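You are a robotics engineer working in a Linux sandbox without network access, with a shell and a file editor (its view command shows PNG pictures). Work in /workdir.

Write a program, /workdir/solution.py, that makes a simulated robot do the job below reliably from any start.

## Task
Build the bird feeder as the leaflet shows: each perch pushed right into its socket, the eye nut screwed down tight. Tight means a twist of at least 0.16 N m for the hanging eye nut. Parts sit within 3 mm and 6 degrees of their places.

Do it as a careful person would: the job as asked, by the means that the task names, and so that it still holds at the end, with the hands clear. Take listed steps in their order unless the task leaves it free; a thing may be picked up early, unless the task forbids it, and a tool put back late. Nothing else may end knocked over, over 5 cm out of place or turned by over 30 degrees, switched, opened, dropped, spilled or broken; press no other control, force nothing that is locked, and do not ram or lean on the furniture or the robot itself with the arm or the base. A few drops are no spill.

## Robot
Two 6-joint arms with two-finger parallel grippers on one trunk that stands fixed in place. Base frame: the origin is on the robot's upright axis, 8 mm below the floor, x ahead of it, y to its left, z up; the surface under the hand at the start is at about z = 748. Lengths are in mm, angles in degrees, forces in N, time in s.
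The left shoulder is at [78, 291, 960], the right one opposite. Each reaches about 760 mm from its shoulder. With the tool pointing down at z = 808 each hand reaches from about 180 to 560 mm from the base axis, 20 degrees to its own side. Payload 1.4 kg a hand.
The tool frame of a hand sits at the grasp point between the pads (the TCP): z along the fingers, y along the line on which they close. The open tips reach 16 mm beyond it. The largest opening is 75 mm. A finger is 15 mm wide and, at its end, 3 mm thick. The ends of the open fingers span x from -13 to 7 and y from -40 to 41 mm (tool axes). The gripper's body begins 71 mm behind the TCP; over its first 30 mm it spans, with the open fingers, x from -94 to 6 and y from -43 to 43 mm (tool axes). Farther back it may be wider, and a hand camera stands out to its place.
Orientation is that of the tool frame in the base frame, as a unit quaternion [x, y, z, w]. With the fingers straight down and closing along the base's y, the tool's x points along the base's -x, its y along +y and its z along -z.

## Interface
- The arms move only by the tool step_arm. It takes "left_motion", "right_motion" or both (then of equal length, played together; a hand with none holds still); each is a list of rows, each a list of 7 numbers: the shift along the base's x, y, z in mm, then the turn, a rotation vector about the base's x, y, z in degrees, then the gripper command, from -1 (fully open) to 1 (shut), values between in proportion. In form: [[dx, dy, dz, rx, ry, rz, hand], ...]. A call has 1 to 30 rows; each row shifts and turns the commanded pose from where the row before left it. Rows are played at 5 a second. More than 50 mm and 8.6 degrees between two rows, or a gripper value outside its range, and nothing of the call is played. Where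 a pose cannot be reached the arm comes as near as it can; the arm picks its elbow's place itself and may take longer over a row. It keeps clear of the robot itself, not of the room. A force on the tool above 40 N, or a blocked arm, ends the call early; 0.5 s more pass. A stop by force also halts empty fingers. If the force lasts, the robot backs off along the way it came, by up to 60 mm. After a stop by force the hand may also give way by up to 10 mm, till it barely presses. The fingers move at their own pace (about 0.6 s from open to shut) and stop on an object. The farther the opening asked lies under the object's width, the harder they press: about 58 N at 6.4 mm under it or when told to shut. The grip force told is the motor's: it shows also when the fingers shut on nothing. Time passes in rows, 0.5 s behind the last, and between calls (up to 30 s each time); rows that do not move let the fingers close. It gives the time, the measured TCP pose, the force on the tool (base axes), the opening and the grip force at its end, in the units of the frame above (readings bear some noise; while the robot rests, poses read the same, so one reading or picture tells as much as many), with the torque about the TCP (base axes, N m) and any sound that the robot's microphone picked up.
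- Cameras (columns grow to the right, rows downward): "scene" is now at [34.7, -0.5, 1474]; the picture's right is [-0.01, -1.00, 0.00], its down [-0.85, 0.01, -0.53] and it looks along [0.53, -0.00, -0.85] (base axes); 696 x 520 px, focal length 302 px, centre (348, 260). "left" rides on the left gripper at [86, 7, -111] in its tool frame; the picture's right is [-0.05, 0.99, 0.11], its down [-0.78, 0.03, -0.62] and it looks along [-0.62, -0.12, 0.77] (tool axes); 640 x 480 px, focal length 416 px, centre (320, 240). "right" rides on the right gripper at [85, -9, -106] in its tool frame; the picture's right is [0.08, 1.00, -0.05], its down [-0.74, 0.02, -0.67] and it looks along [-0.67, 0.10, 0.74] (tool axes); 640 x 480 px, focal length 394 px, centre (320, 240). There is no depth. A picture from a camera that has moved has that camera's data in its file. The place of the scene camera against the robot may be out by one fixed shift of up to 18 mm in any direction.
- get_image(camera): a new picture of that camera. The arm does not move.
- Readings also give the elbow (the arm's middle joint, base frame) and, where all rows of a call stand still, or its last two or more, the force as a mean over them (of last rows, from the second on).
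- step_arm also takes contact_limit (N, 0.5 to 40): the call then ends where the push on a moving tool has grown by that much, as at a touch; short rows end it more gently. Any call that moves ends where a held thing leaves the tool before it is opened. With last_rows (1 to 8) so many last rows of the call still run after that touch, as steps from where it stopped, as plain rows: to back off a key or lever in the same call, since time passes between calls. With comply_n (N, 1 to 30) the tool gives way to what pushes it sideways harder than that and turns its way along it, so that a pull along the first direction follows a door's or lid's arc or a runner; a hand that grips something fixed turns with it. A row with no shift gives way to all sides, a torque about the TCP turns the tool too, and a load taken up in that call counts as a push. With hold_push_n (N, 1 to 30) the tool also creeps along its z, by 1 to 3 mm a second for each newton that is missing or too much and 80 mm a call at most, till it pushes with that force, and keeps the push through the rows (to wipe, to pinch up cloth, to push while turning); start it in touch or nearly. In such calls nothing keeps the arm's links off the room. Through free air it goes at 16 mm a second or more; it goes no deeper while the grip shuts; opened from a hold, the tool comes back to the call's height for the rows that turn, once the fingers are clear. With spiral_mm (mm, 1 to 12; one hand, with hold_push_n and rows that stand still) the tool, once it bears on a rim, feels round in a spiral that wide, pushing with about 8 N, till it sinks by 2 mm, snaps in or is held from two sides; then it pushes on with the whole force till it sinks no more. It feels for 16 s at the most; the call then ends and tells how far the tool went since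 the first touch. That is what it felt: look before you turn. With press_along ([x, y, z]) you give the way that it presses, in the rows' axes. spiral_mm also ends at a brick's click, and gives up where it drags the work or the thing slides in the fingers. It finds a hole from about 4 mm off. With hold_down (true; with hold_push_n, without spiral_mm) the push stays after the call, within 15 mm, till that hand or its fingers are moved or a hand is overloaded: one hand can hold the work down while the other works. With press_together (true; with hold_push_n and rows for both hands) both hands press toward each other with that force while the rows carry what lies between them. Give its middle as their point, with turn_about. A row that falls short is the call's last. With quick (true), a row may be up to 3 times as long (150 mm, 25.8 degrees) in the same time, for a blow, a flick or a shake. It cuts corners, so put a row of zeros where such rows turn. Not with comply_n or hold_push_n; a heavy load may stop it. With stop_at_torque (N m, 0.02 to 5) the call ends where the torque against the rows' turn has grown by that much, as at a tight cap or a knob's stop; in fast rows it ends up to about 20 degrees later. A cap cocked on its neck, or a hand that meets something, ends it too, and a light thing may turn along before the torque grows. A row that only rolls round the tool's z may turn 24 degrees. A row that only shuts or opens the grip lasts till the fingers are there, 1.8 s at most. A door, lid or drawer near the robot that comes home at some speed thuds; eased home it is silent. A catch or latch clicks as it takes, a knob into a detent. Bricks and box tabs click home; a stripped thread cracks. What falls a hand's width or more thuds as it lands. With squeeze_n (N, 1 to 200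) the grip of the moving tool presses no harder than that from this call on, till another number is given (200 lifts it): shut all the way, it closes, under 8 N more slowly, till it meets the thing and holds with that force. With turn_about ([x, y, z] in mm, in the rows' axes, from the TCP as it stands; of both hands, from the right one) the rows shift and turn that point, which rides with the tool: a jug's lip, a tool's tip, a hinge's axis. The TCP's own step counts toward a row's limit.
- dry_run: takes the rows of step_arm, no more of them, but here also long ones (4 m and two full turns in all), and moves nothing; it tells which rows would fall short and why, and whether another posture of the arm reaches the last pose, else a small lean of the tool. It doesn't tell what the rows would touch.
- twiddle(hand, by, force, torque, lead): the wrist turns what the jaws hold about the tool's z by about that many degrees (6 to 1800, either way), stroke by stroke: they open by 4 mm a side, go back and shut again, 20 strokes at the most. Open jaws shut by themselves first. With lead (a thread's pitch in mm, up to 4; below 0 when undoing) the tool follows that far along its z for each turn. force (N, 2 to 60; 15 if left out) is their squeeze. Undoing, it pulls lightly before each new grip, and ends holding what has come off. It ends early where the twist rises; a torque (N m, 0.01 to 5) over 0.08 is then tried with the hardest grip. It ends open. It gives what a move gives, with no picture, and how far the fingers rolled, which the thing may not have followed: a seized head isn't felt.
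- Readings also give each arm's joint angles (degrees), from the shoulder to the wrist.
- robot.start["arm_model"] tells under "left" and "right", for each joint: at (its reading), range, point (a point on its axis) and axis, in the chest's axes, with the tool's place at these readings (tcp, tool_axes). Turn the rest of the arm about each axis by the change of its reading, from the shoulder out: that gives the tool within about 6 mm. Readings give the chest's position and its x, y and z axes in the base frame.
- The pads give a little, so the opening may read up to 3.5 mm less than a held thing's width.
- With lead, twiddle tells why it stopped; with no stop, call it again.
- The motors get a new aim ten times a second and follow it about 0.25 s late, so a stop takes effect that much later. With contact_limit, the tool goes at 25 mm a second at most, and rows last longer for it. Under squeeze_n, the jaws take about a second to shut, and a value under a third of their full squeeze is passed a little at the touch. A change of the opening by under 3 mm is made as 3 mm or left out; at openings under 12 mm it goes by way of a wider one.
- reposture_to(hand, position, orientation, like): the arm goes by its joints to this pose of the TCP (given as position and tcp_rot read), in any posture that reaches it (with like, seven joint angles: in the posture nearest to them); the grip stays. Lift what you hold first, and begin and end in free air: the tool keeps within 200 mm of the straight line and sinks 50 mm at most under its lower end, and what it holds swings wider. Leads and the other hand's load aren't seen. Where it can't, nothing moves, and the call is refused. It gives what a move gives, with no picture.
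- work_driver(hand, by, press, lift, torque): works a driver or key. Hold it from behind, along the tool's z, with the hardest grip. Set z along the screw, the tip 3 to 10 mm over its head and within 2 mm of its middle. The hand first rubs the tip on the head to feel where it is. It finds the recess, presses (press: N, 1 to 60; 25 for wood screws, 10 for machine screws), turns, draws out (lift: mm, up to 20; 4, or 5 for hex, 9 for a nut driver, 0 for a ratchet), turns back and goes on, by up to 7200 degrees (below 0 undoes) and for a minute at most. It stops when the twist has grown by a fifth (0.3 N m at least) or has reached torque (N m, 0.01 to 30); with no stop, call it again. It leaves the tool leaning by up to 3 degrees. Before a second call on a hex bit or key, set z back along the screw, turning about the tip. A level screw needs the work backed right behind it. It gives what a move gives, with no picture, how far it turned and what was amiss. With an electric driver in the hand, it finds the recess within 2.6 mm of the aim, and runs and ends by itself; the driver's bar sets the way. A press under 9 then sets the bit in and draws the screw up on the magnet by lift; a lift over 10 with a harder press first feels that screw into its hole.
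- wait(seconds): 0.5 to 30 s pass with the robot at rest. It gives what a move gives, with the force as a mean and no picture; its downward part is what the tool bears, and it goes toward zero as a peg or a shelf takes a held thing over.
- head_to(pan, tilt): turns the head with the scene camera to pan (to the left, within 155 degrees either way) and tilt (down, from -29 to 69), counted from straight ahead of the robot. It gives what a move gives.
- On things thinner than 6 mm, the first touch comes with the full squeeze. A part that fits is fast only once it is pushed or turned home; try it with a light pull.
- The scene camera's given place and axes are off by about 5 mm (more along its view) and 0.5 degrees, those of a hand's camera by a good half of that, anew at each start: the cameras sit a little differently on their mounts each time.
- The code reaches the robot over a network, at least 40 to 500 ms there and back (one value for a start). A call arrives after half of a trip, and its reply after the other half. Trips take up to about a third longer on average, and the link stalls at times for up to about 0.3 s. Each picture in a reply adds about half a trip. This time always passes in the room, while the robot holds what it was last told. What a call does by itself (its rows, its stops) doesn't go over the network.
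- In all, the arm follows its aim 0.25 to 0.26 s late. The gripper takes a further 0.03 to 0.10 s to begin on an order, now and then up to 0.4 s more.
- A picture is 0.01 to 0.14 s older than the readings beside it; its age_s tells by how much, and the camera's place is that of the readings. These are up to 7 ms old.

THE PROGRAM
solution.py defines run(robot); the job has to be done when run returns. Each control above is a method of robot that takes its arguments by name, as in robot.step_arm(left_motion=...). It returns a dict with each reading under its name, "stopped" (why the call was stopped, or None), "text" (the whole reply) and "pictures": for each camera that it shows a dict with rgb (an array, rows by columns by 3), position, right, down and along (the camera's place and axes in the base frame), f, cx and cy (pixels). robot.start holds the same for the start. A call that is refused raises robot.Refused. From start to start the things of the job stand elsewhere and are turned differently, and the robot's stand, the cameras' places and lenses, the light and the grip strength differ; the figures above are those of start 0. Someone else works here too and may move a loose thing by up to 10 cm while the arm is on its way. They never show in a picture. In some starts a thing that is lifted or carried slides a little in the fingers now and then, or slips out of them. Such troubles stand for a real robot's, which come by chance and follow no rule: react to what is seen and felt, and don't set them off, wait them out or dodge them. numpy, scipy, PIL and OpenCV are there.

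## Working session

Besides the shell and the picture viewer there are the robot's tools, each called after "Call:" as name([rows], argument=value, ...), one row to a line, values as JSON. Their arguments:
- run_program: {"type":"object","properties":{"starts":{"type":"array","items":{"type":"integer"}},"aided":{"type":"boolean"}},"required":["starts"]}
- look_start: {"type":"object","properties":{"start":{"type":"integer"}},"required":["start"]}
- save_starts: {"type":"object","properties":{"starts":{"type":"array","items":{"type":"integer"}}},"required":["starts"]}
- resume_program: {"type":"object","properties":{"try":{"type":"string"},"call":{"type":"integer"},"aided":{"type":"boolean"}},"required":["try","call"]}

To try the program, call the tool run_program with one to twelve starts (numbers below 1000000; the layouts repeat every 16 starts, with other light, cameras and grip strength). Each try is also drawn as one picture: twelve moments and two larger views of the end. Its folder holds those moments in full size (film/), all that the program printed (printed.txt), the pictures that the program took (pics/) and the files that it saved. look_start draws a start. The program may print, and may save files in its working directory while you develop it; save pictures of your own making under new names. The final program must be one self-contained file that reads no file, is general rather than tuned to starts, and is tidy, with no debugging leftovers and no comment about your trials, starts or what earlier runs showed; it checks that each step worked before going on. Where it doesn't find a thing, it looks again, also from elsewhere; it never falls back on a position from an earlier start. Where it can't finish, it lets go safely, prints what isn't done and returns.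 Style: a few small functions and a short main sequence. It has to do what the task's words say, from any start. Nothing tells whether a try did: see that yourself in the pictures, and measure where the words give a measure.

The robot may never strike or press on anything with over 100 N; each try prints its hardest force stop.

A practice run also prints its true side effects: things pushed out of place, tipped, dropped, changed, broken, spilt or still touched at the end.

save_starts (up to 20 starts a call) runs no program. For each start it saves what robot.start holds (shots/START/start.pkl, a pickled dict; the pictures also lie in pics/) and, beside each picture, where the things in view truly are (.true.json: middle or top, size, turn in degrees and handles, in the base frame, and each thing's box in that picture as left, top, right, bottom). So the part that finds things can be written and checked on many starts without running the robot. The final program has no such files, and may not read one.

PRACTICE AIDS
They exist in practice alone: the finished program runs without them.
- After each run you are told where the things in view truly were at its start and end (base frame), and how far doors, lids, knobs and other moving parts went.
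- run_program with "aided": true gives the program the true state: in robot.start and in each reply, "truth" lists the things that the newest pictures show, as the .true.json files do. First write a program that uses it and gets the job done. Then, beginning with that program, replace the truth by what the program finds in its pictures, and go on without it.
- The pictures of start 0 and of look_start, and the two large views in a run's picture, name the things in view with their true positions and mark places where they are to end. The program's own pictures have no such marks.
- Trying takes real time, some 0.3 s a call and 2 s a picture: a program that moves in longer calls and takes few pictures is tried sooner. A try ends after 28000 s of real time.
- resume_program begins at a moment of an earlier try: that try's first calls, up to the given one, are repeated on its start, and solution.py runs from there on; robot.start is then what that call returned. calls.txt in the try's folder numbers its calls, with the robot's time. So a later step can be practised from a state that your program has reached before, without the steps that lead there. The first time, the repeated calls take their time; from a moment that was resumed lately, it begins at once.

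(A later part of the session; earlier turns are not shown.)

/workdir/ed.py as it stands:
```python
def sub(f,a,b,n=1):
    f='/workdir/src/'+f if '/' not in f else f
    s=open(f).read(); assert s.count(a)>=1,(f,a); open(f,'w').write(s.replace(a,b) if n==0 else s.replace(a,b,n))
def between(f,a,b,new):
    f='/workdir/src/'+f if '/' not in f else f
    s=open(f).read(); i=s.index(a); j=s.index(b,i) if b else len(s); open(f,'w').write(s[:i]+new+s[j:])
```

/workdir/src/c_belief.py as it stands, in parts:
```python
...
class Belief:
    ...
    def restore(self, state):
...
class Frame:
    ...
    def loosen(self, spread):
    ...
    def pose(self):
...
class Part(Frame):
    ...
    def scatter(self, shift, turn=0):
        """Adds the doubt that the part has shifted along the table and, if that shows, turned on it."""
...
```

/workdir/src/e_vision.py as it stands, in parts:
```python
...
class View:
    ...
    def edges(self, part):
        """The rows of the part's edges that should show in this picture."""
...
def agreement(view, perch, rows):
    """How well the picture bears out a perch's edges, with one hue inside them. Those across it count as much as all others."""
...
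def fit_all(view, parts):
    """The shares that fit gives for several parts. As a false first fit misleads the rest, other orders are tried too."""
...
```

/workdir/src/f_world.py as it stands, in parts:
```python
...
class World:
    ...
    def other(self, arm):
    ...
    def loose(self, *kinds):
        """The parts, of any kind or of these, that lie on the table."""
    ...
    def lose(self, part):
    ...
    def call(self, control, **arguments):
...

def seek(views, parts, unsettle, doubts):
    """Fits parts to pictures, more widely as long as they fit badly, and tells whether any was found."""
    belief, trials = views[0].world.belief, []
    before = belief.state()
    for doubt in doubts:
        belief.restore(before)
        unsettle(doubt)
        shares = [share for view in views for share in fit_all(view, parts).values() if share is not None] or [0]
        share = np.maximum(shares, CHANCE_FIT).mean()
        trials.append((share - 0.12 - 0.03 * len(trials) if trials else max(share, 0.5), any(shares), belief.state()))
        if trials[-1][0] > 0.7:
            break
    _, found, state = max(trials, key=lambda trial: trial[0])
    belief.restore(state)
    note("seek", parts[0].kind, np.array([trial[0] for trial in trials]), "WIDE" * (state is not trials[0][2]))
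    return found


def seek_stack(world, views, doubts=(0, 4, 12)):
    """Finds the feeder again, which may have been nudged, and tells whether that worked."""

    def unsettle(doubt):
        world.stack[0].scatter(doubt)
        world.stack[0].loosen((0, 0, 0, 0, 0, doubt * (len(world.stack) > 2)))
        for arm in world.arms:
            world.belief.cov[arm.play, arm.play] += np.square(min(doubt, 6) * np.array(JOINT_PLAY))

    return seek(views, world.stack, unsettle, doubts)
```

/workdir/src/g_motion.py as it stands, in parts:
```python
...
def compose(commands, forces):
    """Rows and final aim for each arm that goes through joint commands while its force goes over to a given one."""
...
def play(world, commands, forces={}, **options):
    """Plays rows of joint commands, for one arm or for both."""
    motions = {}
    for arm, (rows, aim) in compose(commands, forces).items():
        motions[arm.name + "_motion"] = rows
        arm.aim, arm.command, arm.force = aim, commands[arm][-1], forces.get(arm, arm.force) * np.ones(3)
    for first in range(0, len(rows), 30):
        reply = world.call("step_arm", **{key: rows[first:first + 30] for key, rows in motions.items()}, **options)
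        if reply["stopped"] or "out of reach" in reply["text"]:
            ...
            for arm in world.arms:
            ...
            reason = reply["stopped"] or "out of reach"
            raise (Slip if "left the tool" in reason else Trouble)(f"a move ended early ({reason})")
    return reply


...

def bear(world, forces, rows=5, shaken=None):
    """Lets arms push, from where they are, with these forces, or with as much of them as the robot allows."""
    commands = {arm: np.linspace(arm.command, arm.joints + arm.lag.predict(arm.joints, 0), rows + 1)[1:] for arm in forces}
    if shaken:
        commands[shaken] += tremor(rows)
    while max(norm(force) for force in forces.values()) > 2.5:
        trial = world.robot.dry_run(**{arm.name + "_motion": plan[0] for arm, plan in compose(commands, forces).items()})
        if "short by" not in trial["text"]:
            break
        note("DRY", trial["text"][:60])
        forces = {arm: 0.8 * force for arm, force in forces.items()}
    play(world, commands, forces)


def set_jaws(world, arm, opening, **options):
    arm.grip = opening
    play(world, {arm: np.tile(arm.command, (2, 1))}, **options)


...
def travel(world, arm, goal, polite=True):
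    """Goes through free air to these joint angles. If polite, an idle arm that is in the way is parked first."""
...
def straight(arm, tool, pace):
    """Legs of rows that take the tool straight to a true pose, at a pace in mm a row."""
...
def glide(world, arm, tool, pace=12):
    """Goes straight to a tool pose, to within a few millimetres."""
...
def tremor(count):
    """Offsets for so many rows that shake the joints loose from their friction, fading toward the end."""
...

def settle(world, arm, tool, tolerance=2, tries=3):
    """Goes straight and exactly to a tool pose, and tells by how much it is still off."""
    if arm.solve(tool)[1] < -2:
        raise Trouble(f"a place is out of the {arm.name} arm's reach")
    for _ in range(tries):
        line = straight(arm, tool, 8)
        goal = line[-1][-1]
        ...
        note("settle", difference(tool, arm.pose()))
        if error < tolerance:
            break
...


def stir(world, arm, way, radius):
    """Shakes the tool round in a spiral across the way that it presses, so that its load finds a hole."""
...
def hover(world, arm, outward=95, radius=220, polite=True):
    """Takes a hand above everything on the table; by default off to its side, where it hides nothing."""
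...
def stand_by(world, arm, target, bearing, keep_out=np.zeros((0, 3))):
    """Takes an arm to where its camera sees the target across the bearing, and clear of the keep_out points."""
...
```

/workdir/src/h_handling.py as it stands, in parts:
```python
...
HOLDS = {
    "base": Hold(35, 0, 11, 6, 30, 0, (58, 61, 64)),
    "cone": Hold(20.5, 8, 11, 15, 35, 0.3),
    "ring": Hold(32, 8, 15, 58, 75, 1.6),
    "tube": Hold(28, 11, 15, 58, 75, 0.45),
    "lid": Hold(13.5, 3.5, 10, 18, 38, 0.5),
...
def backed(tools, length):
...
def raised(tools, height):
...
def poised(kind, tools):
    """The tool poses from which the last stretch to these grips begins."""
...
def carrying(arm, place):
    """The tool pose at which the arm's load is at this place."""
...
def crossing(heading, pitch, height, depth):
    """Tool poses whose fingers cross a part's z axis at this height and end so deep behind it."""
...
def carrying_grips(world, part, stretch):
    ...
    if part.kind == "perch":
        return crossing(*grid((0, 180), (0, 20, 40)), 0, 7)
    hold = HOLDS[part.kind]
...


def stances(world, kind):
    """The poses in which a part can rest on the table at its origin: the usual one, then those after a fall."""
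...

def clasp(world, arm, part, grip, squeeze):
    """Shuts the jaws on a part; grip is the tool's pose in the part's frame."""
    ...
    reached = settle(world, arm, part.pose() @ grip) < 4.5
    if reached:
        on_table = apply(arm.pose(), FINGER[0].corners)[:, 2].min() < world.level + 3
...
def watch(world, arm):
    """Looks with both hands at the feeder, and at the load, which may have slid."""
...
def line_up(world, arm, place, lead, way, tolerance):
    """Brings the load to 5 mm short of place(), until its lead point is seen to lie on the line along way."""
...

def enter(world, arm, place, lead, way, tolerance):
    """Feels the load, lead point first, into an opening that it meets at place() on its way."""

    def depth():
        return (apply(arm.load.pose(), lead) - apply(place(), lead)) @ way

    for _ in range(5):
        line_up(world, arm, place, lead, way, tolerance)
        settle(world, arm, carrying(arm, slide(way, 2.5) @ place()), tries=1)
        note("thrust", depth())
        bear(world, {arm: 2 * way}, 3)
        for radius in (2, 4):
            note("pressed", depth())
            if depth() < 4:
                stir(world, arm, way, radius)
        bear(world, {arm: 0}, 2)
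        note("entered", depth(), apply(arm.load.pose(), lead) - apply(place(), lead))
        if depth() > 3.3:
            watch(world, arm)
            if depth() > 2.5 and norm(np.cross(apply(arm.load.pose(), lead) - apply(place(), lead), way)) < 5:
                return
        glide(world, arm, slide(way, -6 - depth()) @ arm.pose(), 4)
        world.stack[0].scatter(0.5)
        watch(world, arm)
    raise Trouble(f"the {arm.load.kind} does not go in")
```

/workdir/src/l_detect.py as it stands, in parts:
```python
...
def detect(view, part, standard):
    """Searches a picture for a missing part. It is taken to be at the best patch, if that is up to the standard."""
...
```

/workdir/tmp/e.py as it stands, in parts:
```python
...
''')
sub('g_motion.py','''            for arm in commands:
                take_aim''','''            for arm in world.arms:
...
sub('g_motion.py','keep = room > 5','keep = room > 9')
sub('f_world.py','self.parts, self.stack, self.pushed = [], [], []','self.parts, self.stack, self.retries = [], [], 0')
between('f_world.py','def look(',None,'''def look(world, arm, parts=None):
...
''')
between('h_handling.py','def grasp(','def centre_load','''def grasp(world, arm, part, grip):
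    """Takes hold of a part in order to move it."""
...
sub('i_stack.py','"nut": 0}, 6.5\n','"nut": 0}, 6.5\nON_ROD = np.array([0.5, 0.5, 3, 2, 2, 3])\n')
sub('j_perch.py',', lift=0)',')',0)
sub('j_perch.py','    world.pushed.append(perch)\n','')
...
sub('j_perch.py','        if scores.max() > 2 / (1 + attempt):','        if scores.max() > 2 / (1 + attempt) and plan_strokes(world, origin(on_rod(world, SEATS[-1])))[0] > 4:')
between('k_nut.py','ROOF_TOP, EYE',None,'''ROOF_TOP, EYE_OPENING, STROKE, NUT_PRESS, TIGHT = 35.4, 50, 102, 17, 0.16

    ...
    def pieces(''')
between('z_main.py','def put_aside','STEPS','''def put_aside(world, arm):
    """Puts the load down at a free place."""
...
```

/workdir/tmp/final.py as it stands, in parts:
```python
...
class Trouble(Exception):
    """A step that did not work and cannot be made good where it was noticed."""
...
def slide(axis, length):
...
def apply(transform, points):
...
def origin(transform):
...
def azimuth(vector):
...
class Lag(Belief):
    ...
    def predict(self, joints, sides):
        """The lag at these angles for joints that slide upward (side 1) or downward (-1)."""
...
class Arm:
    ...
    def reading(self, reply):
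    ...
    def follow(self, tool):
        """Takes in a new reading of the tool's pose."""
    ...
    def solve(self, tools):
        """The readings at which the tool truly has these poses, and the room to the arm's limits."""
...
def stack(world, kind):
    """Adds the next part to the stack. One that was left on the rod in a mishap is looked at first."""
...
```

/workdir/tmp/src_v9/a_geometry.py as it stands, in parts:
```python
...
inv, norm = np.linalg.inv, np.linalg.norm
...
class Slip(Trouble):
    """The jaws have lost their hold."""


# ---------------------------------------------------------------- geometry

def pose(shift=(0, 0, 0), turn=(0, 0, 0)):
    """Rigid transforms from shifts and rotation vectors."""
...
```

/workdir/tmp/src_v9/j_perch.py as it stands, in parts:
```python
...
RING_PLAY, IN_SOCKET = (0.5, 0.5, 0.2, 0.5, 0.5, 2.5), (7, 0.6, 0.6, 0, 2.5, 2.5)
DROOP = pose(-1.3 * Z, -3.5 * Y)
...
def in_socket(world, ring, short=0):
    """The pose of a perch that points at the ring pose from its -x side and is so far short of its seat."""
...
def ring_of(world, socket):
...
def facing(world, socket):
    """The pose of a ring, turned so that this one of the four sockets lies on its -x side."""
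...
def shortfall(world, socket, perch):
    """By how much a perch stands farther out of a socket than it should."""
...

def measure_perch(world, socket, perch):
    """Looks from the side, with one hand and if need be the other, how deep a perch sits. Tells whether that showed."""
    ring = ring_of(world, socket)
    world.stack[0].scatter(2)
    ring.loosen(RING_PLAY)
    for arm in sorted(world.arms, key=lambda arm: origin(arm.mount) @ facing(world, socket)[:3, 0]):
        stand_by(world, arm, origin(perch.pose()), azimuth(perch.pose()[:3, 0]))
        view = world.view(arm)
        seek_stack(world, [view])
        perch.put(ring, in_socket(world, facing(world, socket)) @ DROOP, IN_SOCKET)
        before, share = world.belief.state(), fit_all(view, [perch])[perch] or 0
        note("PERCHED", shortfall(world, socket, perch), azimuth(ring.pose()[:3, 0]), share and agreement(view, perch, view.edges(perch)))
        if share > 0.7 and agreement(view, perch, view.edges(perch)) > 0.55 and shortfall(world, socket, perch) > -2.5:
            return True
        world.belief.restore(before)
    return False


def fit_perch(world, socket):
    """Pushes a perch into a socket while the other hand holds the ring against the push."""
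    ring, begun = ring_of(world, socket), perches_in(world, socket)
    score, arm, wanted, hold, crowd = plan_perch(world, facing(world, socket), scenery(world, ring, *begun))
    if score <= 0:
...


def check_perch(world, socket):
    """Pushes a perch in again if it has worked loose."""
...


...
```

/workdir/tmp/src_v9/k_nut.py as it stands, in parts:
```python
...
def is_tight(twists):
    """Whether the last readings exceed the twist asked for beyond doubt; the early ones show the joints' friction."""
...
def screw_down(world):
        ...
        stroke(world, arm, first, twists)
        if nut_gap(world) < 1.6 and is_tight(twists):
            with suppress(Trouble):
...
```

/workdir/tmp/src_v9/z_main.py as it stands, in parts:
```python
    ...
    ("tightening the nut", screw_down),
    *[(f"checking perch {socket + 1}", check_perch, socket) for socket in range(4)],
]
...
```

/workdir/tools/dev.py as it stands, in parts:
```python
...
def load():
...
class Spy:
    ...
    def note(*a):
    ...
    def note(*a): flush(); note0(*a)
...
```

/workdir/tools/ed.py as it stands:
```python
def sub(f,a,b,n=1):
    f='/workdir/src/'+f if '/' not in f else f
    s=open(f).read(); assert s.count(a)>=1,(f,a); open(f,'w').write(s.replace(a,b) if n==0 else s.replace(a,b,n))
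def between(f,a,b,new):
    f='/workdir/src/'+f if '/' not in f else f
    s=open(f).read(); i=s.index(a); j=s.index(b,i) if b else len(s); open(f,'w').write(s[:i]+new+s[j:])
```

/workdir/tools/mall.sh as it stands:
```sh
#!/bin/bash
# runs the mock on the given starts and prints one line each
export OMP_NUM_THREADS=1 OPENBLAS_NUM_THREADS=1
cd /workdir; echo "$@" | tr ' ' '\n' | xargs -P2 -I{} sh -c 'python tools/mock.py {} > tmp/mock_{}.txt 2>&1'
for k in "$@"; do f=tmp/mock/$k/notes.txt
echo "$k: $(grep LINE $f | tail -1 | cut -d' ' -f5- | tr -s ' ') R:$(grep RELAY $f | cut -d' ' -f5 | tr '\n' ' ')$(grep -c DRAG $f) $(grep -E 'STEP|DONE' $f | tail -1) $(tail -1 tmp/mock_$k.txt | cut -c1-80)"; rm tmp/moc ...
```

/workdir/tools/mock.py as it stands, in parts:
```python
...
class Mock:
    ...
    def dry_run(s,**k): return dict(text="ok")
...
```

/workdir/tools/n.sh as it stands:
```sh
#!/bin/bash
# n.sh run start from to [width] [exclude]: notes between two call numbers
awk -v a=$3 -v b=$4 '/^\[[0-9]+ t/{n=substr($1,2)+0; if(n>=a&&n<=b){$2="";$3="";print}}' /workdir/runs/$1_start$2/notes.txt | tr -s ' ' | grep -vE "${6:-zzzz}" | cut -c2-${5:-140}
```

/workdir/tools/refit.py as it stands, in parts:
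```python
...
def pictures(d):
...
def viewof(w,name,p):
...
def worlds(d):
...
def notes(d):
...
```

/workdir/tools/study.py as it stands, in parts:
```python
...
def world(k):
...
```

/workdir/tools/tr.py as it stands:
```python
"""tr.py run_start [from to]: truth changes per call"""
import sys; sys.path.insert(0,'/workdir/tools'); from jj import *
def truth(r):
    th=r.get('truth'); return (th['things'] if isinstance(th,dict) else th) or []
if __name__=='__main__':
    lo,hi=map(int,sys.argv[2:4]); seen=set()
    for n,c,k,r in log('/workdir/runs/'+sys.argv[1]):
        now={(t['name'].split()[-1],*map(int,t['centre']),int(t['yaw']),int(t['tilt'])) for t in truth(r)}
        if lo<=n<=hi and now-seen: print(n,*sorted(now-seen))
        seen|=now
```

```bash
cd /workdir; export OMP_NUM_THREADS=1 PYTHONPATH=$PYTHONPATH:/workdir; python - <<'E'
from ed import *
between('f_world.py','def seek(','def seek_stack(','''def seek(views, parts, unsettle, doubts):
    """Fits parts to pictures, more widely as long as they fit badly. Gives the best share that any of them has."""
    belief, trials = views[0].world.belief, []
    before = belief.state()
    for doubt in doubts:
        belief.restore(before)
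        unsettle(doubt)
        shares = [share for view in views for share in fit_all(view, parts).values() if share is not None] or [0]
        share = np.maximum(shares, CHANCE_FIT).mean()
        trials.append((share - 0.12 - 0.03 * len(trials) if trials else max(share, 0.5), max(shares), belief.state()))
        if trials[-1][0] > 0.7:
            break
    _, share, state = max(trials, key=lambda trial: trial[0])
    belief.restore(state)
    note("seek", parts[0].kind, np.array([trial[0] for trial in trials]), "WIDE" * (state is not trials[0][2]))
    return share


''')
between('h_handling.py','def clasp(','    if reached:','''def confirm(world, arm, part, parts):
    """Fits the parts to a new picture, and makes sure of the one that is about to be taken."""
    view, before = world.view(arm), world.belief.state()
    if (fit_all(view, parts)[part] or 0) < 0.72 and part in world.loose():
        world.belief.restore(before)
        share = seek([view], [part], lambda doubt: part.scatter(doubt, doubt), (1, 9))
        if share < 0.55 + 0.14 * (part.kind == "perch") / (1 + world.retries):
            world.lose(part)
            detect(view, part, 1.8)
            glide(world, arm, raised(arm.pose(), 30))
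            raise Trouble(f"the {part.kind} is not where it was")


def clasp(world, arm, part, grip, squeeze):
    """Shuts the jaws on a part; grip is the tool's pose in the part's frame."""
    arm.grip, loose = HOLDS[part.kind].opening, part in world.loose()
    travel(world, arm, arm.solve(backed(part.pose() @ grip, 70))[0])
    if loose and part.kind == "perch":
        part.lay(part.pose(), 2)
    elif loose:
        part.scatter(2, 4)
    confirm(world, arm, part, world.parts)
    settle(world, arm, poised(part.kind, part.pose() @ grip), 3)
    confirm(world, arm, part, [part])
    reached = settle(world, arm, part.pose() @ grip) < 4.5
''')
sub('h_handling.py','(0, 180), (0, 20, 40)), 0, 7)','(0, 180), (50, 56, 62) if stretch else (0, 20, 40)), 0, 7 - 3 * stretch)')
sub('g_motion.py','''def settle(world, arm, tool, tolerance=2, tries=3):''','''def settle(world, arm, tool, tolerance=2, tries=5):''')
sub('g_motion.py','''    for _ in range(tries):
        line = straight(arm, tool, 8)''','''    for attempt in range(tries):
        line = straight(arm, tool, 8)''')
sub('g_motion.py','if error < tolerance:','if error < tolerance * (1 + attempt / 3):')
E
python - <<'E'
import sys; sys.path.insert(0,'/workdir/tools'); from refit import *
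for pitch in (0,20,40,50,56,62):
  for depth in (7,4,3.1):
    g=S.slide(S.Z,4)@S.crossing(0,pitch,0,depth); g=S.backed(g,5.6/max(-g[2,2],.6))
    c=S.apply(g,S.FINGER[0].corners); print(pitch,depth,'low %.1f'%c[:,2].min(),end=' | ')
  print()
E
```

```text
0 7 low 2.6 | 0 4 low 5.6 | 0 3.1 low 6.5 | 
20 7 low 1.1 | 20 4 low 4.0 | 20 3.1 low 4.8 | 
40 7 low 0.7 | 40 4 low 3.0 | 40 3.1 low 3.7 | 
50 7 low 0.9 | 50 4 low 2.8 | 50 3.1 low 3.4 | 
56 7 low 0.7 | 56 4 low 2.4 | 56 3.1 low 2.9 | 
62 7 low 0.2 | 62 4 low 1.6 | 62 3.1 low 2.1 | 
```

```bash
cd /workdir; export OMP_NUM_THREADS=1 PYTHONPATH=$PYTHONPATH:/workdir; python - <<'E'
from ed import *
sub('h_handling.py','0, 7 - 3 * stretch)','0, 7)')
sub('a_geometry.py','''    """The jaws have lost their hold."""
''','''    """The jaws have lost their hold."""


class Crowded(Trouble):
    """The robot has stopped because the aims of its two arms came too near to each other."""
''')
sub('g_motion.py','''            raise (Slip if "left the tool" in reason else Trouble)(f"a move ended early ({reason})")''',
'''            kind = Slip if "left the tool" in reason else Crowded if "other arm" in reason else Trouble
            raise kind(f"a move ended early ({reason})")''')
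between('g_motion.py','def bear(','def set_jaws(','''def bear(world, forces, rows=5, shaken=None):
    """Lets arms push, from where they are, with these forces, or with as much of them as the robot allows."""
    while True:
        commands = {arm: np.linspace(arm.command, arm.joints + arm.lag.predict(arm.joints, 0), rows + 1)[1:] for arm in forces}
        if shaken:
            commands[shaken] += tremor(rows)
        if max(norm(force) for force in forces.values()) < 2.5:
            return play(world, commands, forces)
        trial = world.robot.dry_run(**{arm.name + "_motion": plan[0] for arm, plan in compose(commands, forces).items()})
        if "short by" not in trial["text"]:
            with suppress(Crowded):
                return play(world, commands, forces)
        note("DRY", trial["text"][:60])
        forces = {arm: 0.8 * force for arm, force in forces.items()}


''')
between('h_handling.py','def enter(',None,'''def enter(world, arm, place, lead, way, tolerance):
    """Feels the load, lead point first, into an opening that it meets at place() on its way."""

    def advance():
        return apply(arm.load.pose(), lead) - apply(place(), lead)

    for _ in range(5):
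        line_up(world, arm, place, lead, way, tolerance)
        settle(world, arm, carrying(arm, slide(way, 2.5) @ place()), tries=1)
        note("thrust", advance() @ way)
        for radius in (2, 4):
            bear(world, {arm: 2 * way}, 3)
            note("pressed", advance() @ way)
            if advance() @ way < 4:
                stir(world, arm, way, radius)
            bear(world, {arm: 0}, 2)
            note("entered", advance() @ way, advance())
            if advance() @ way > 3.3:
                watch(world, arm)
                if norm(np.cross(advance(), way)) > 7:
                    break
                if advance() @ way > 2.5:
                    return
        glide(world, arm, slide(way, -6 - advance() @ way) @ arm.pose(), 4)
        world.stack[0].scatter(0.5)
        watch(world, arm)
    raise Trouble(f"the {arm.load.kind} does not go in")


''')
E
grep -h -E "entered" runs/03[69]_*/notes.txt | awk '{print int($5+100)-100}' | sort -n | uniq -c | tr '\n' ' '; echo; tools/n.sh 039 63 100 125 140 "settle|watch|seek"; tools/n.sh 039 63 450 456 200; tools/n.sh 039 51 403 410 200
```

```text
      1 -3       1 -2       1 -1       6 0       7 2      32 3      47 4      49 5      29 6      17 7      20 8      14 9      11 10       9 11       4 12       2 13 
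102 look101 left base:.92/1
102 look102 right base:.94/0
102 look101 left cone:.95/0
102 look102 right cone:.94/2
105 look104 left base:.90/6
105 look105 right base:.96/0
105 look104 left cone:.95/0
105 look105 right cone:.89/1
105 line up [-0.8 0.15 -4.23]
106 thrust 1.69
107 pressed 3.83
108 pressed 11.14
109 entered 10.74 [ -0.25 2.94 -10.74]
111 look110 left base:.99/37
111 look111 right base:.97/0
111 look110 left cone:.96/0
111 look111 right cone:.94/4
114 seat [ 0.88 -0.76 -0.22 -0.08 -0.32 0.01]
119 look118 left base:.72/1
119 look119 right base:.91/0
119 look118 left cone:.85/4
119 look119 right
119 PLACED cone [-0.09 -0.14 -0.81] 4.07 -59.89
119 TROUBLE the cone is not on its seat
124 look124 scene base:.67/1 base:.66/0 base:.66/0
452 look452 left base:.64/11 roof:.94/0 ring:.90/1 ring:.57/0 tube:.71/2 perch:.95/1 perch:.41/1! nut:.61/1 perch:.94/3
452 TRUE UP 0.31
452 CHECKPOINT lining_up_the_perches call 452
452 STEP upper tube
452 FETCH tube 14.87 left 90.0 46.0
454 look454 left lid:.95/1 tube:.35/9!
454 found tube 1.99 [315.7 401.53 744.47]
454 TROUBLE the tube is not where it was
404 look403 left base:.72/0 ring:.48/2! base:.73/0 ring:.48/2! base:.76/1 ring:.48/2!
404 look404 right base:.48/0! ring:.73/1 base:.49/0! ring:.75/1 base:.51/11! ring:.74/1
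404 seek base [0.36 0.37 0.37]
404 look403 left tube:.84/1
404 look404 right tube:.91/3
404 seek tube [0.88]
404 PLACED tube [ 0.48 0.58 -0.29] 0.22 140.77
404 CHECKPOINT upper_tube call 404
404 STEP lid
404 FETCH lid 10.61 right 49.98 55.0
406 look406 right base:.79/2 ring:.72/0 ring:.83/3 lid:.21/10! tube:.98/1 tube:.98/3 perch:.97/3 perch:.96/12 nut:.79/4
406 found lid 2.02 [ 584.36 -317.61 747.42]
406 TROUBLE the lid is not where it was
```

```bash
cd /workdir; export OMP_NUM_THREADS=1 PYTHONPATH=$PYTHONPATH:/workdir; python - <<'E'
from ed import *
between('j_perch.py','def measure_perch(','def fit_perch(','''def measure_perch(world, socket, perch):
    """Looks from the side, with one hand and if in doubt the other, how deep a perch sits. Tells whether that showed."""
    ring, readings = ring_of(world, socket), []
    world.stack[0].scatter(2)
    ring.loosen(RING_PLAY)
    for arm in sorted(world.arms, key=lambda arm: origin(arm.mount) @ facing(world, socket)[:3, 0]):
        stand_by(world, arm, origin(perch.pose()), azimuth(perch.pose()[:3, 0]))
        view = world.view(arm)
        seek_stack(world, [view])
        perch.put(ring, in_socket(world, facing(world, socket)) @ DROOP, IN_SOCKET)
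        before, share = world.belief.state(), fit_all(view, [perch])[perch] or 0
        note("PERCHED", shortfall(world, socket, perch), azimuth(ring.pose()[:3, 0]), share and agreement(view, perch, view.edges(perch)))
        if share > 0.7 and agreement(view, perch, view.edges(perch)) > 0.53 and shortfall(world, socket, perch) > -2.5:
            readings.append(shortfall(world, socket, perch))
            if readings[-1] < 1.5:
                return True
        world.belief.restore(before)
    perch.put(ring, in_socket(world, facing(world, socket), min(readings, default=0)) @ DROOP, (2, *IN_SOCKET[1:]))
    return bool(readings)


''')
sub('j_perch.py','''def check_perch(world, socket):''','''def find_turn(world):
    """Sees from the perches how far the feeder has turned along with the nut."""
    for arm in world.arms:
        hover(world, arm)
    world.call("head_to", pan=0, tilt=56)
    views, perches = [world.view()], [part for part in world.parts if part.kind == "perch"]
    seek(views, [world.stack[0], world.stack[-2]], world.stack[0].scatter, (1, 8))
    seek(views, perches, lambda doubt: world.stack[0].loosen((0, 0, 0, 0, 0, doubt)), (4, 12, 25))
    note("TURN", azimuth(world.stack[2].pose()[:3, 0]))


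def check_perch(world, socket):''')
sub('z_main.py','''    *[(f"checking''','''    ("finding the perches again", find_turn),
    *[(f"checking''')
E
cat > tmp/e5.py <<'E'
import sys; sys.path.insert(0,'/workdir/tools'); from refit import *
from tr import truth
for d in sorted(glob.glob('/workdir/runs/03[69]_*')):
    f=glob.glob(d+'/ck_tight*.pkl')
    if not f: continue
    N=notes(d); n0=[n for n,t in N if 'CHECKPOINT tight' in t][0]
    P=pictures(d); n1=max(n for n,name,p in P if n<=n0)
    w=worlds(d)(n1); n,name,p=[x for x in P if x[1]=='scene'][-1]
    L=log(d); r=[r for m,c,k,r in L if m<n and 'left_position' in r][-1]
    for arm in w.arms: arm.follow(arm.reading(r))
    y0=S.azimuth(w.stack[2].pose()[:3,0])
    views=[viewof(w,name,p)]; perches=[p for p in w.parts if p.kind=='perch']
    S.seek(views,[w.stack[0],w.stack[-2]],w.stack[0].scatter,(1,8))
    sh=S.seek(views, perches, lambda doubt: w.stack[0].loosen((0, 0, 0, 0, 0, doubt)), (4, 12, 25))
    T=[truth(r) for m,c,k,r in L if m==n][0]
    print(d[-2:],'before %.1f after %.1f'%(y0%180,S.azimuth(w.stack[2].pose()[:3,0])%180),'%.2f'%sh,[t['yaw']%180 for t in T if 'ring' in t['name']])
E
python tmp/e5.py; grep -h -A1 Warning runs/039_*/printed.txt | sort | uniq -c
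```

```text
21 before 147.9 after 147.5 0.96 [147.0, 148.0]
22 before 96.5 after 100.7 0.78 [98.0, 97.0]
27 before 99.6 after 105.1 0.94 [105.0, 104.0]
28 before 79.0 after 77.1 1.00 [78.0, 78.0]
29 before 69.7 after 67.3 0.97 [68.0, 67.0]
30 before 94.1 after 92.6 0.77 [92.0, 92.0]
48 before 76.3 after 76.9 1.00 [77.0, 76.0]
51 before 99.7 after 98.9 0.87 [99.0, 99.0]
52 before 141.2 after 123.4 1.00 [124.0, 124.0]
53 before 99.5 after 98.1 0.85 [99.0, 99.0]
60 before 61.4 after 52.6 1.00 [53.0, 53.0]
63 before 88.3 after 71.5 0.81 [72.0, 73.0]
      1   ret = ret.dtype.type(ret / rcount)
      1   return _methods._mean(a, axis=axis, dtype=dtype,
      1 
numpy/_core/_methods.py:144: RuntimeWarning: invalid value encountered in scalar divide
      1 
numpy/_core/fromnumeric.py:3860: RuntimeWarning: Mean of empty slice.
```

```bash
cd /workdir; export OMP_NUM_THREADS=1 PYTHONPATH=$PYTHONPATH:/workdir; tools/n.sh 039 52 566 720 100 "look|seek|settle" | awk '{$1="";printf "%s;",$0}' | sed 's/\[[^]]*\]//g' | cut -c1-2500; echo; python tools/nut.py 039 48 51 52 53 60 63 | cut -c1-420
```

```text
 stand by 80.0 300 5 0.54; gap 4.73; STROKE 104.87 27.8; STOPPED stopped in row 6 (left hand): the held thing left the tool; the commanded pose is now t; gap 4.6; STROKE 27.37 5.5; gap 4.24; STROKE 102.21 28.5; gap 3.97; STROKE 30.29 5.5; gap 3.89; STROKE 102.12 28.5; gap 3.67; STROKE 30.43 5.5; gap 3.35; STROKE 102.01 28.5; gap 3.15; STROKE 32.02 5.5; gap 2.93; STROKE 101.95 28.5; gap 2.79; STROKE 30.57 5.5; gap 2.59; STROKE 101.85 28.5; STOPPED stopped in row 19 (left hand): the held thing left the tool; the commanded pose is now; gap 2.06; STROKE 99.83 28.9; gap 2.16; STROKE 27.78 5.5; gap 1.61; STROKE 101.68 28.5; STOPPED stopped in row 19 (left hand): the held thing left the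 tool; the commanded pose is now; gap 1.13; STROKE 101.38 28.1; STOPPED stopped in row 3 (left hand): the held thing left the tool; the commanded pose is now t; gap 0.33; STROKE 107.18 5.2; twist 11.2 0.23 5.2 0.16 ; twist 4.4 0.2 5.2 0.15 ; twist -2.4 0.17 5.2 0.14 ; twist -9.2 0.18 5.2 0.17 ; twist -16.0 0.2 5.2 0.19 ; twist -22.8 0.3 5.2 0.3 ; twist -29.6 0.44 5.2 0.44 ; twist -36.4 0.38 5.2 0.38 ; twist -43.2 0.36 5.2 0.34 ; twist -50.0 0.31 5.2 0.31 ; twist -56.8 0.46 5.5 0.45 ; gap 0.3; CHECKPOINT tightening_the_nut call 719; STEP checking perch 1; stand by -90.0 240 20 0.58;


START 48

  15 STROKE 29.19 6.0 
  16 STROKE 100.48 29.6 
  17 STROKE 29.7 5.6 135/2:.05 128/2:.07 121/2:.08 114/2:.08 108/2:.12 101/2:.1 94/2:.05 88/2:.07 81/2:.15 74/2:.08 68/2:.16 
  18 STROKE 102.2 29.2 60/2:.1 52/2:.15 46/2:.11 39/2:.12 32/2:.14 25/2:.24 18/2:.2 12/2:.29 5/2:.46 1/0:.48 
START 51

  16 STROKE 25.24 6.3 
  17 STROKE 102.29 31.7 
  18 STROKE 25.51 5.9 117/0:.14 110/0:.02 103/0:.09 96/0:.1 89/0:.09 82/0:.04 75/0:.07 68/0:.0 61/0:-.04 54/0:.06 47/0:-.06 
  19 STROKE 103.05 31.0 39/0:.3 32/0:.26 26/0:.25 19/0:.25 13/0:.28 6/0:.36 0/0:.43 
START 52

  14 STROKE 27.78 5.5 
  15 STROKE 101.68 28.5 
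  16 STROKE 101.38 28.1 
  17 STROKE 107.18 5.2 48/17:.23 41/17:.2 34/17:.17 28/16:.18 22/16:.2 16/15:.3 11/14:.44 7/11:.38 6/7:.36 3/4:.31 0/1:.46 
START 53

  12 STROKE 101.5 31.2 
  13 STROKE 26.57 6.0 
  14 STROKE 101.27 31.0 93/0:.06 
  15 STROKE 7.06 5.8 85/0:.04 79/0:.09 72/0:-.02 66/0:-.02 59/0:.01 53/0:.08 46/0:.08 39/0:.1 33/0:.12 26/0:.24 19/0:.18 12/0:.26 6/0:.28 0/0:.43 
START 60

  16 STROKE 100.93 31.2 
  17 STROKE 27.39 6.3 
  18 STROKE 101.25 30.6 134/9:.06 127/9:.04 120/9:.1 113/9:.09 106/9:.08 100/9:.06 92/9:.07 85/9:.09 78/9:.08 71/9:.06 64/9:.15 57/9:.12 51/9:.09 43/9:.11 36/9:.24 
  19 STROKE 30.45 5.9 29/8:.12 22/8:.18 16/8:.22 10/8:.31 7/5:.36 4/2:.3 -1/1:.34 
START 63

  11 STROKE 99.0 31.5 
  12 STROKE 30.24 6.2 
  13 STROKE 100.61 31.0 38/15:.18 
  14 STROKE 109.3 6.0 7/11:.27 4/8:.41 2/4:.48 0/0:.45 
```

```bash
cd /workdir; export OMP_NUM_THREADS=1 PYTHONPATH=$PYTHONPATH:/workdir; python - <<'E'
from ed import *
sub('k_nut.py','< 1.6 and is_tight(twists)','< 1.6 and twists and is_tight(twists)')
E
cat tools/ns.py; time tools/mall.sh 0 1 2 3 4 5 6 7 2>&1 | cut -c1-200
```

```text
"""why no way to shift: python tools/ns.py run_start checkpoint kind"""
import sys,pickle,time; sys.path.insert(0,'/workdir/tools'); import dev,numpy as np,cv2,plot
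np.set_printoptions(suppress=True,linewidth=200,precision=1); S=dev.load(); ims=[]
for spec in sys.argv[1:]:
    d,ck,kind=spec.split(':'); w=pickle.load(open(f'/workdir/runs/{d}/ck_{ck}.pkl','rb'))[0]
    base=w.stack[0]; part=min(w.loose(kind),key=lambda p:S.norm(S.origin(p.pose())-S.origin(base.pose())))
    print(spec,S.origin(part.pose()),'yaw',S.azimuth(part.pose()[:3,0]).round(),'level',w.level.round(1),'scale',w.scale.round(3))
    stages,points=S.rod_stages(w,kind),S.scenery(w,part)
    wanted={a:S.wanted_grips(w,a,kind,stages,points) for a in w.arms}
    for a in w.arms:
        print(' ',a.name,'offs',w.belief.mean[a.offsets],'sh',w.belief.mean[a.shoulder.index],'wanted',len(wanted[a][0]),np.unique(wanted[a][1]),'range',S.norm((S.origin(part.pose())-S.origin(a.mount))[:2]).round())
        for st in (False,True):
            g=S.carrying_grips(w,part,st); sc=S.taking_ease(w,a,part,part.pose(),g); room=a.solve(part.pose()@g)[1]
            print('    stretched',st,'n>0',(sc>0).sum(),'max',sc.max().round(1),'room max',room.max().round(1))
    ims.append(dev.topdown(S,w))
plot.sheet(ims,2)
0: 80 [0 0 0 0 0 0 1 0 5 3 4 0 0 0 0 0 0 0] R:nut 0 [569 t1114 w16] DONE 
1: 100 [0 0 0 0 0 0 0 4 7 6 7 7 4 2 0 0 0 0] R:nut 0 [557 t1109 w17] DONE 
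2: 80 [0 0 1 0 0 0 0 2 3 0 0 0 0 2 0 0 0 0] R:nut 0 [559 t1093 w14] DONE 
3: 100 [0 0 0 0 0 0 0 4 4 4 5 5 2 0 0 0 0 0] R:nut 0 [567 t1109 w16] DONE 
4: 140 [0 0 0 0 0 0 0 0 0 0 0 0 0 0 3 2 0 0] R:nut 0 [547 t1047 w15] DONE 
5: 100 [1 0 0 0 0 1 2 3 2 1 4 4 0 0 0 0 2 0] R:nut 0 [565 t1081 w17] DONE 
6: 100 [1 0 1 0 0 0 0 5 5 6 7 6 5 2 0 0 0 0] R:nut 0 [554 t1070 w19] DONE 
7: 70 [0 0 0 0 0 0 3 5 0 0 1 0 0 0 0 0 0 0] R:nut 0 [556 t1073 w16] DONE 
real	1m7.827s
user	2m11.885s
sys	0m0.909s
```

```bash
cd /workdir; export OMP_NUM_THREADS=1 PYTHONPATH=$PYTHONPATH:/workdir; tools/mall.sh 8 9 10 11 12 13 14 15 2>&1 | cut -c1-200; grep -c TROUBLE tmp/mock/{0..15}/notes.txt | tr '\n' ' '; grep -h TROUBLE tmp/mock/{0..15}/notes.txt | cut -c1-120 | head -20; sed -i 's/for st in (False,True)/for st in (0,1,1.3)/' tools/ns.py; python tools/ns.py 039_start49:roof:nut 039_start62:roof:nut 039_start56:second_perch:tube 039_start55:roof:nut | grep -v "n>0 0 "
```

```text
8: 80 [0 0 0 0 0 1 4 5 6 1 1 3 0 0 0 0 1 0] R:tube nut 0 [577 t1132 w17] DONE 
9: 90 [0 0 0 0 0 0 2 2 4 5 0 0 0 0 0 0 0 0] R:ring ring tube 0 [580 t1115 w18] DONE 
10: 80 [0 0 0 0 0 0 0 0 3 2 1 0 2 2 1 0 0 0] R:nut 0 [555 t1079 w16] DONE 
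11: 110 [0 0 0 0 0 0 0 2 0 0 3 4 1 0 0 0 0 0] R:0 [537 t1021 w11] DONE 
12: 60 [1 0 0 0 0 2 3 2 1 0 1 0 0 0 0 0 0 1] R:0 [546 t1071 w13] DONE 
13: 100 [0 0 0 0 0 0 4 5 5 5 5 5 3 0 0 0 0 0] R:0 [535 t1030 w14] DONE 
14: 110 [0 0 0 0 0 0 0 0 0 3 0 4 2 2 0 0 0 0] R:nut 0 [548 t1041 w15] DONE 
15: 120 [0 0 1 0 1 0 0 0 0 2 0 0 2 0 0 0 0 0] R:nut 1 [566 t1093 w15] DONE 
tmp/mock/0/notes.txt:0 tmp/mock/1/notes.txt:0 tmp/mock/2/notes.txt:0 tmp/mock/3/notes.txt:0 tmp/mock/4/notes.txt:0 tmp/mock/5/notes.txt:0 tmp/mock/6/notes.txt:0 tmp/mock/7/notes.txt:0 tmp/mock/8/notes.txt:0 tmp/mock/9/notes.txt:0 tmp/mock/10/notes.txt:0 tmp/mock/11/notes.txt:0 tmp/mock/12/notes.txt:0 tmp/mock/13/notes.txt:0 tmp/mock/14/notes.txt:0 tmp/mock/15/notes.txt:0 039_start49:roof:nut [ 485.7 -308.3  757.6] yaw 134.0 level 745.4 scale 0.964
  left offs [ 0.3  0.5 -0.5  0.   0.8  0.4] sh [ 3.1 -5.1  2.2  0.  -0.9  0.1] wanted 108 [12.6 12.8 12.8] range 742.0
  right offs [ 0.5  0.   0.3 -0.4  1.9 -2.7] sh [ 6.1 -2.7  3.8  0.1 -0.7  0.2] wanted 108 [12.8] range 426.0
039_start62:roof:nut [ 577.9 -116.2  757.4] yaw 172.0 level 745.6 scale 0.999
  left offs [-0.1 -0.2  0.2 -0.  -2.2  1.8] sh [ -5.4 -14.6   1.3  -0.   -0.4  -0. ] wanted 108 [12.6 12.8 12.8] range 664.0
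  right offs [ 0.8  0.1  0.3 -0.6  1.9  4.5] sh [ -3.5 -11.9   0.9  -0.2  -1.    0.3] wanted 36 [12.5] range 550.0
039_start56:second_perch:tube [742.3  30.4 753.3] yaw -0.0 level 753.2 scale 1.055
  left offs [-0.9 -0.6 -0.2 -4.9 -1.5 -2.2] sh [-1.5 11.2  8.4 -0.2  0.3 -0.3] wanted 72 [ 4.8 12.4] range 734.0
    stretched 1.3 n>0 1 max 1.1 room max 12.0
  right offs [-0.8  0.3 -0.1 -2.7 -0.7  2.9] sh [ 1.2  7.3  6.8 -0.2 -0.6 -0.3] wanted 144 [ 1.3  5.9 10.7 12.8] range 758.0
039_start55:roof:nut [ 351.6 -396.   754.7] yaw 102.0 level 742.2 scale 0.966
  left offs [-0.4  0.1  0.4  1.6  0.6  2.5] sh [11.   4.1  0.1 -0.2 -0.8 -0.2] wanted 108 [12.8] range 755.0
  right offs [-0.3  0.3 -0.5  0.2  1.2 -1.4] sh [-7.7  7.   0.3  0.  -0.8 -0.1] wanted 108 [12.7 12.8] range 307.0
    stretched 1 n>0 4 max 8.0 room max 56.9
    stretched 1.3 n>0 4 max 8.0 room max 56.9
```

```bash
cd /workdir; export OMP_NUM_THREADS=1 PYTHONPATH=$PYTHONPATH:/workdir; python - <<'E'
from ed import *
sub('./tools/ns.py',"    stages,points=","    if kind=='nut': part.lay(S.pose(np.r_[S.origin(part.pose())[:2],w.level],S.azimuth(part.pose()[:3,0])*S.Z)@S.stances(w,kind)[0],2)\n    stages,points=")
E
python tools/ns.py 039_start49:roof:nut 039_start62:roof:nut  039_start55:roof:nut | grep -vE "n>0 0 |offs"
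```

```text
039_start49:roof:nut [ 485.7 -308.3  757.6] yaw 134.0 level 745.4 scale 0.964
    stretched 0 n>0 5 max 12.8 room max 63.4
    stretched 1 n>0 19 max 12.8 room max 67.8
    stretched 1.3 n>0 19 max 12.8 room max 67.8
039_start62:roof:nut [ 577.9 -116.2  757.4] yaw 172.0 level 745.6 scale 0.999
    stretched 1 n>0 3 max 12.0 room max 38.0
    stretched 1.3 n>0 3 max 12.0 room max 38.0
    stretched 0 n>0 3 max 12.7 room max 39.4
    stretched 1 n>0 13 max 12.8 room max 66.1
    stretched 1.3 n>0 13 max 12.8 room max 66.1
039_start55:roof:nut [ 351.6 -396.   754.7] yaw 102.0 level 742.2 scale 0.966
    stretched 0 n>0 2 max 12.8 room max 55.3
    stretched 1 n>0 24 max 12.8 room max 56.1
    stretched 1.3 n>0 24 max 12.8 room max 56.1
```

```bash
cd /workdir; cp -r src tmp/src_v10; cat exp.py; cat solution.py; python tools/build.py
```

```text
def experiment(robot):
    run(robot)
    for name in ('left','right','scene'): robot.get_image(camera=name)
    note('DONE')
import os; os.environ.setdefault("OMP_NUM_THREADS","1"); os.environ.setdefault("OPENBLAS_NUM_THREADS","1")
import sys; sys.dont_write_bytecode=True; sys.path.insert(0,'/workdir/tools')
def run(robot):
    import dev; S=dev.load(); ns=S.__dict__; ns['dev']=dev
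    exec(compile(open('/workdir/exp.py').read(),'/workdir/exp.py','exec'),ns)
    try: ns['experiment'](dev.rig(S,robot))
    except BaseException:
        import traceback; S.note(traceback.format_exc()); print(traceback.format_exc().splitlines()[-1])
2217 lines; longest 138 ; over 120: 36
```

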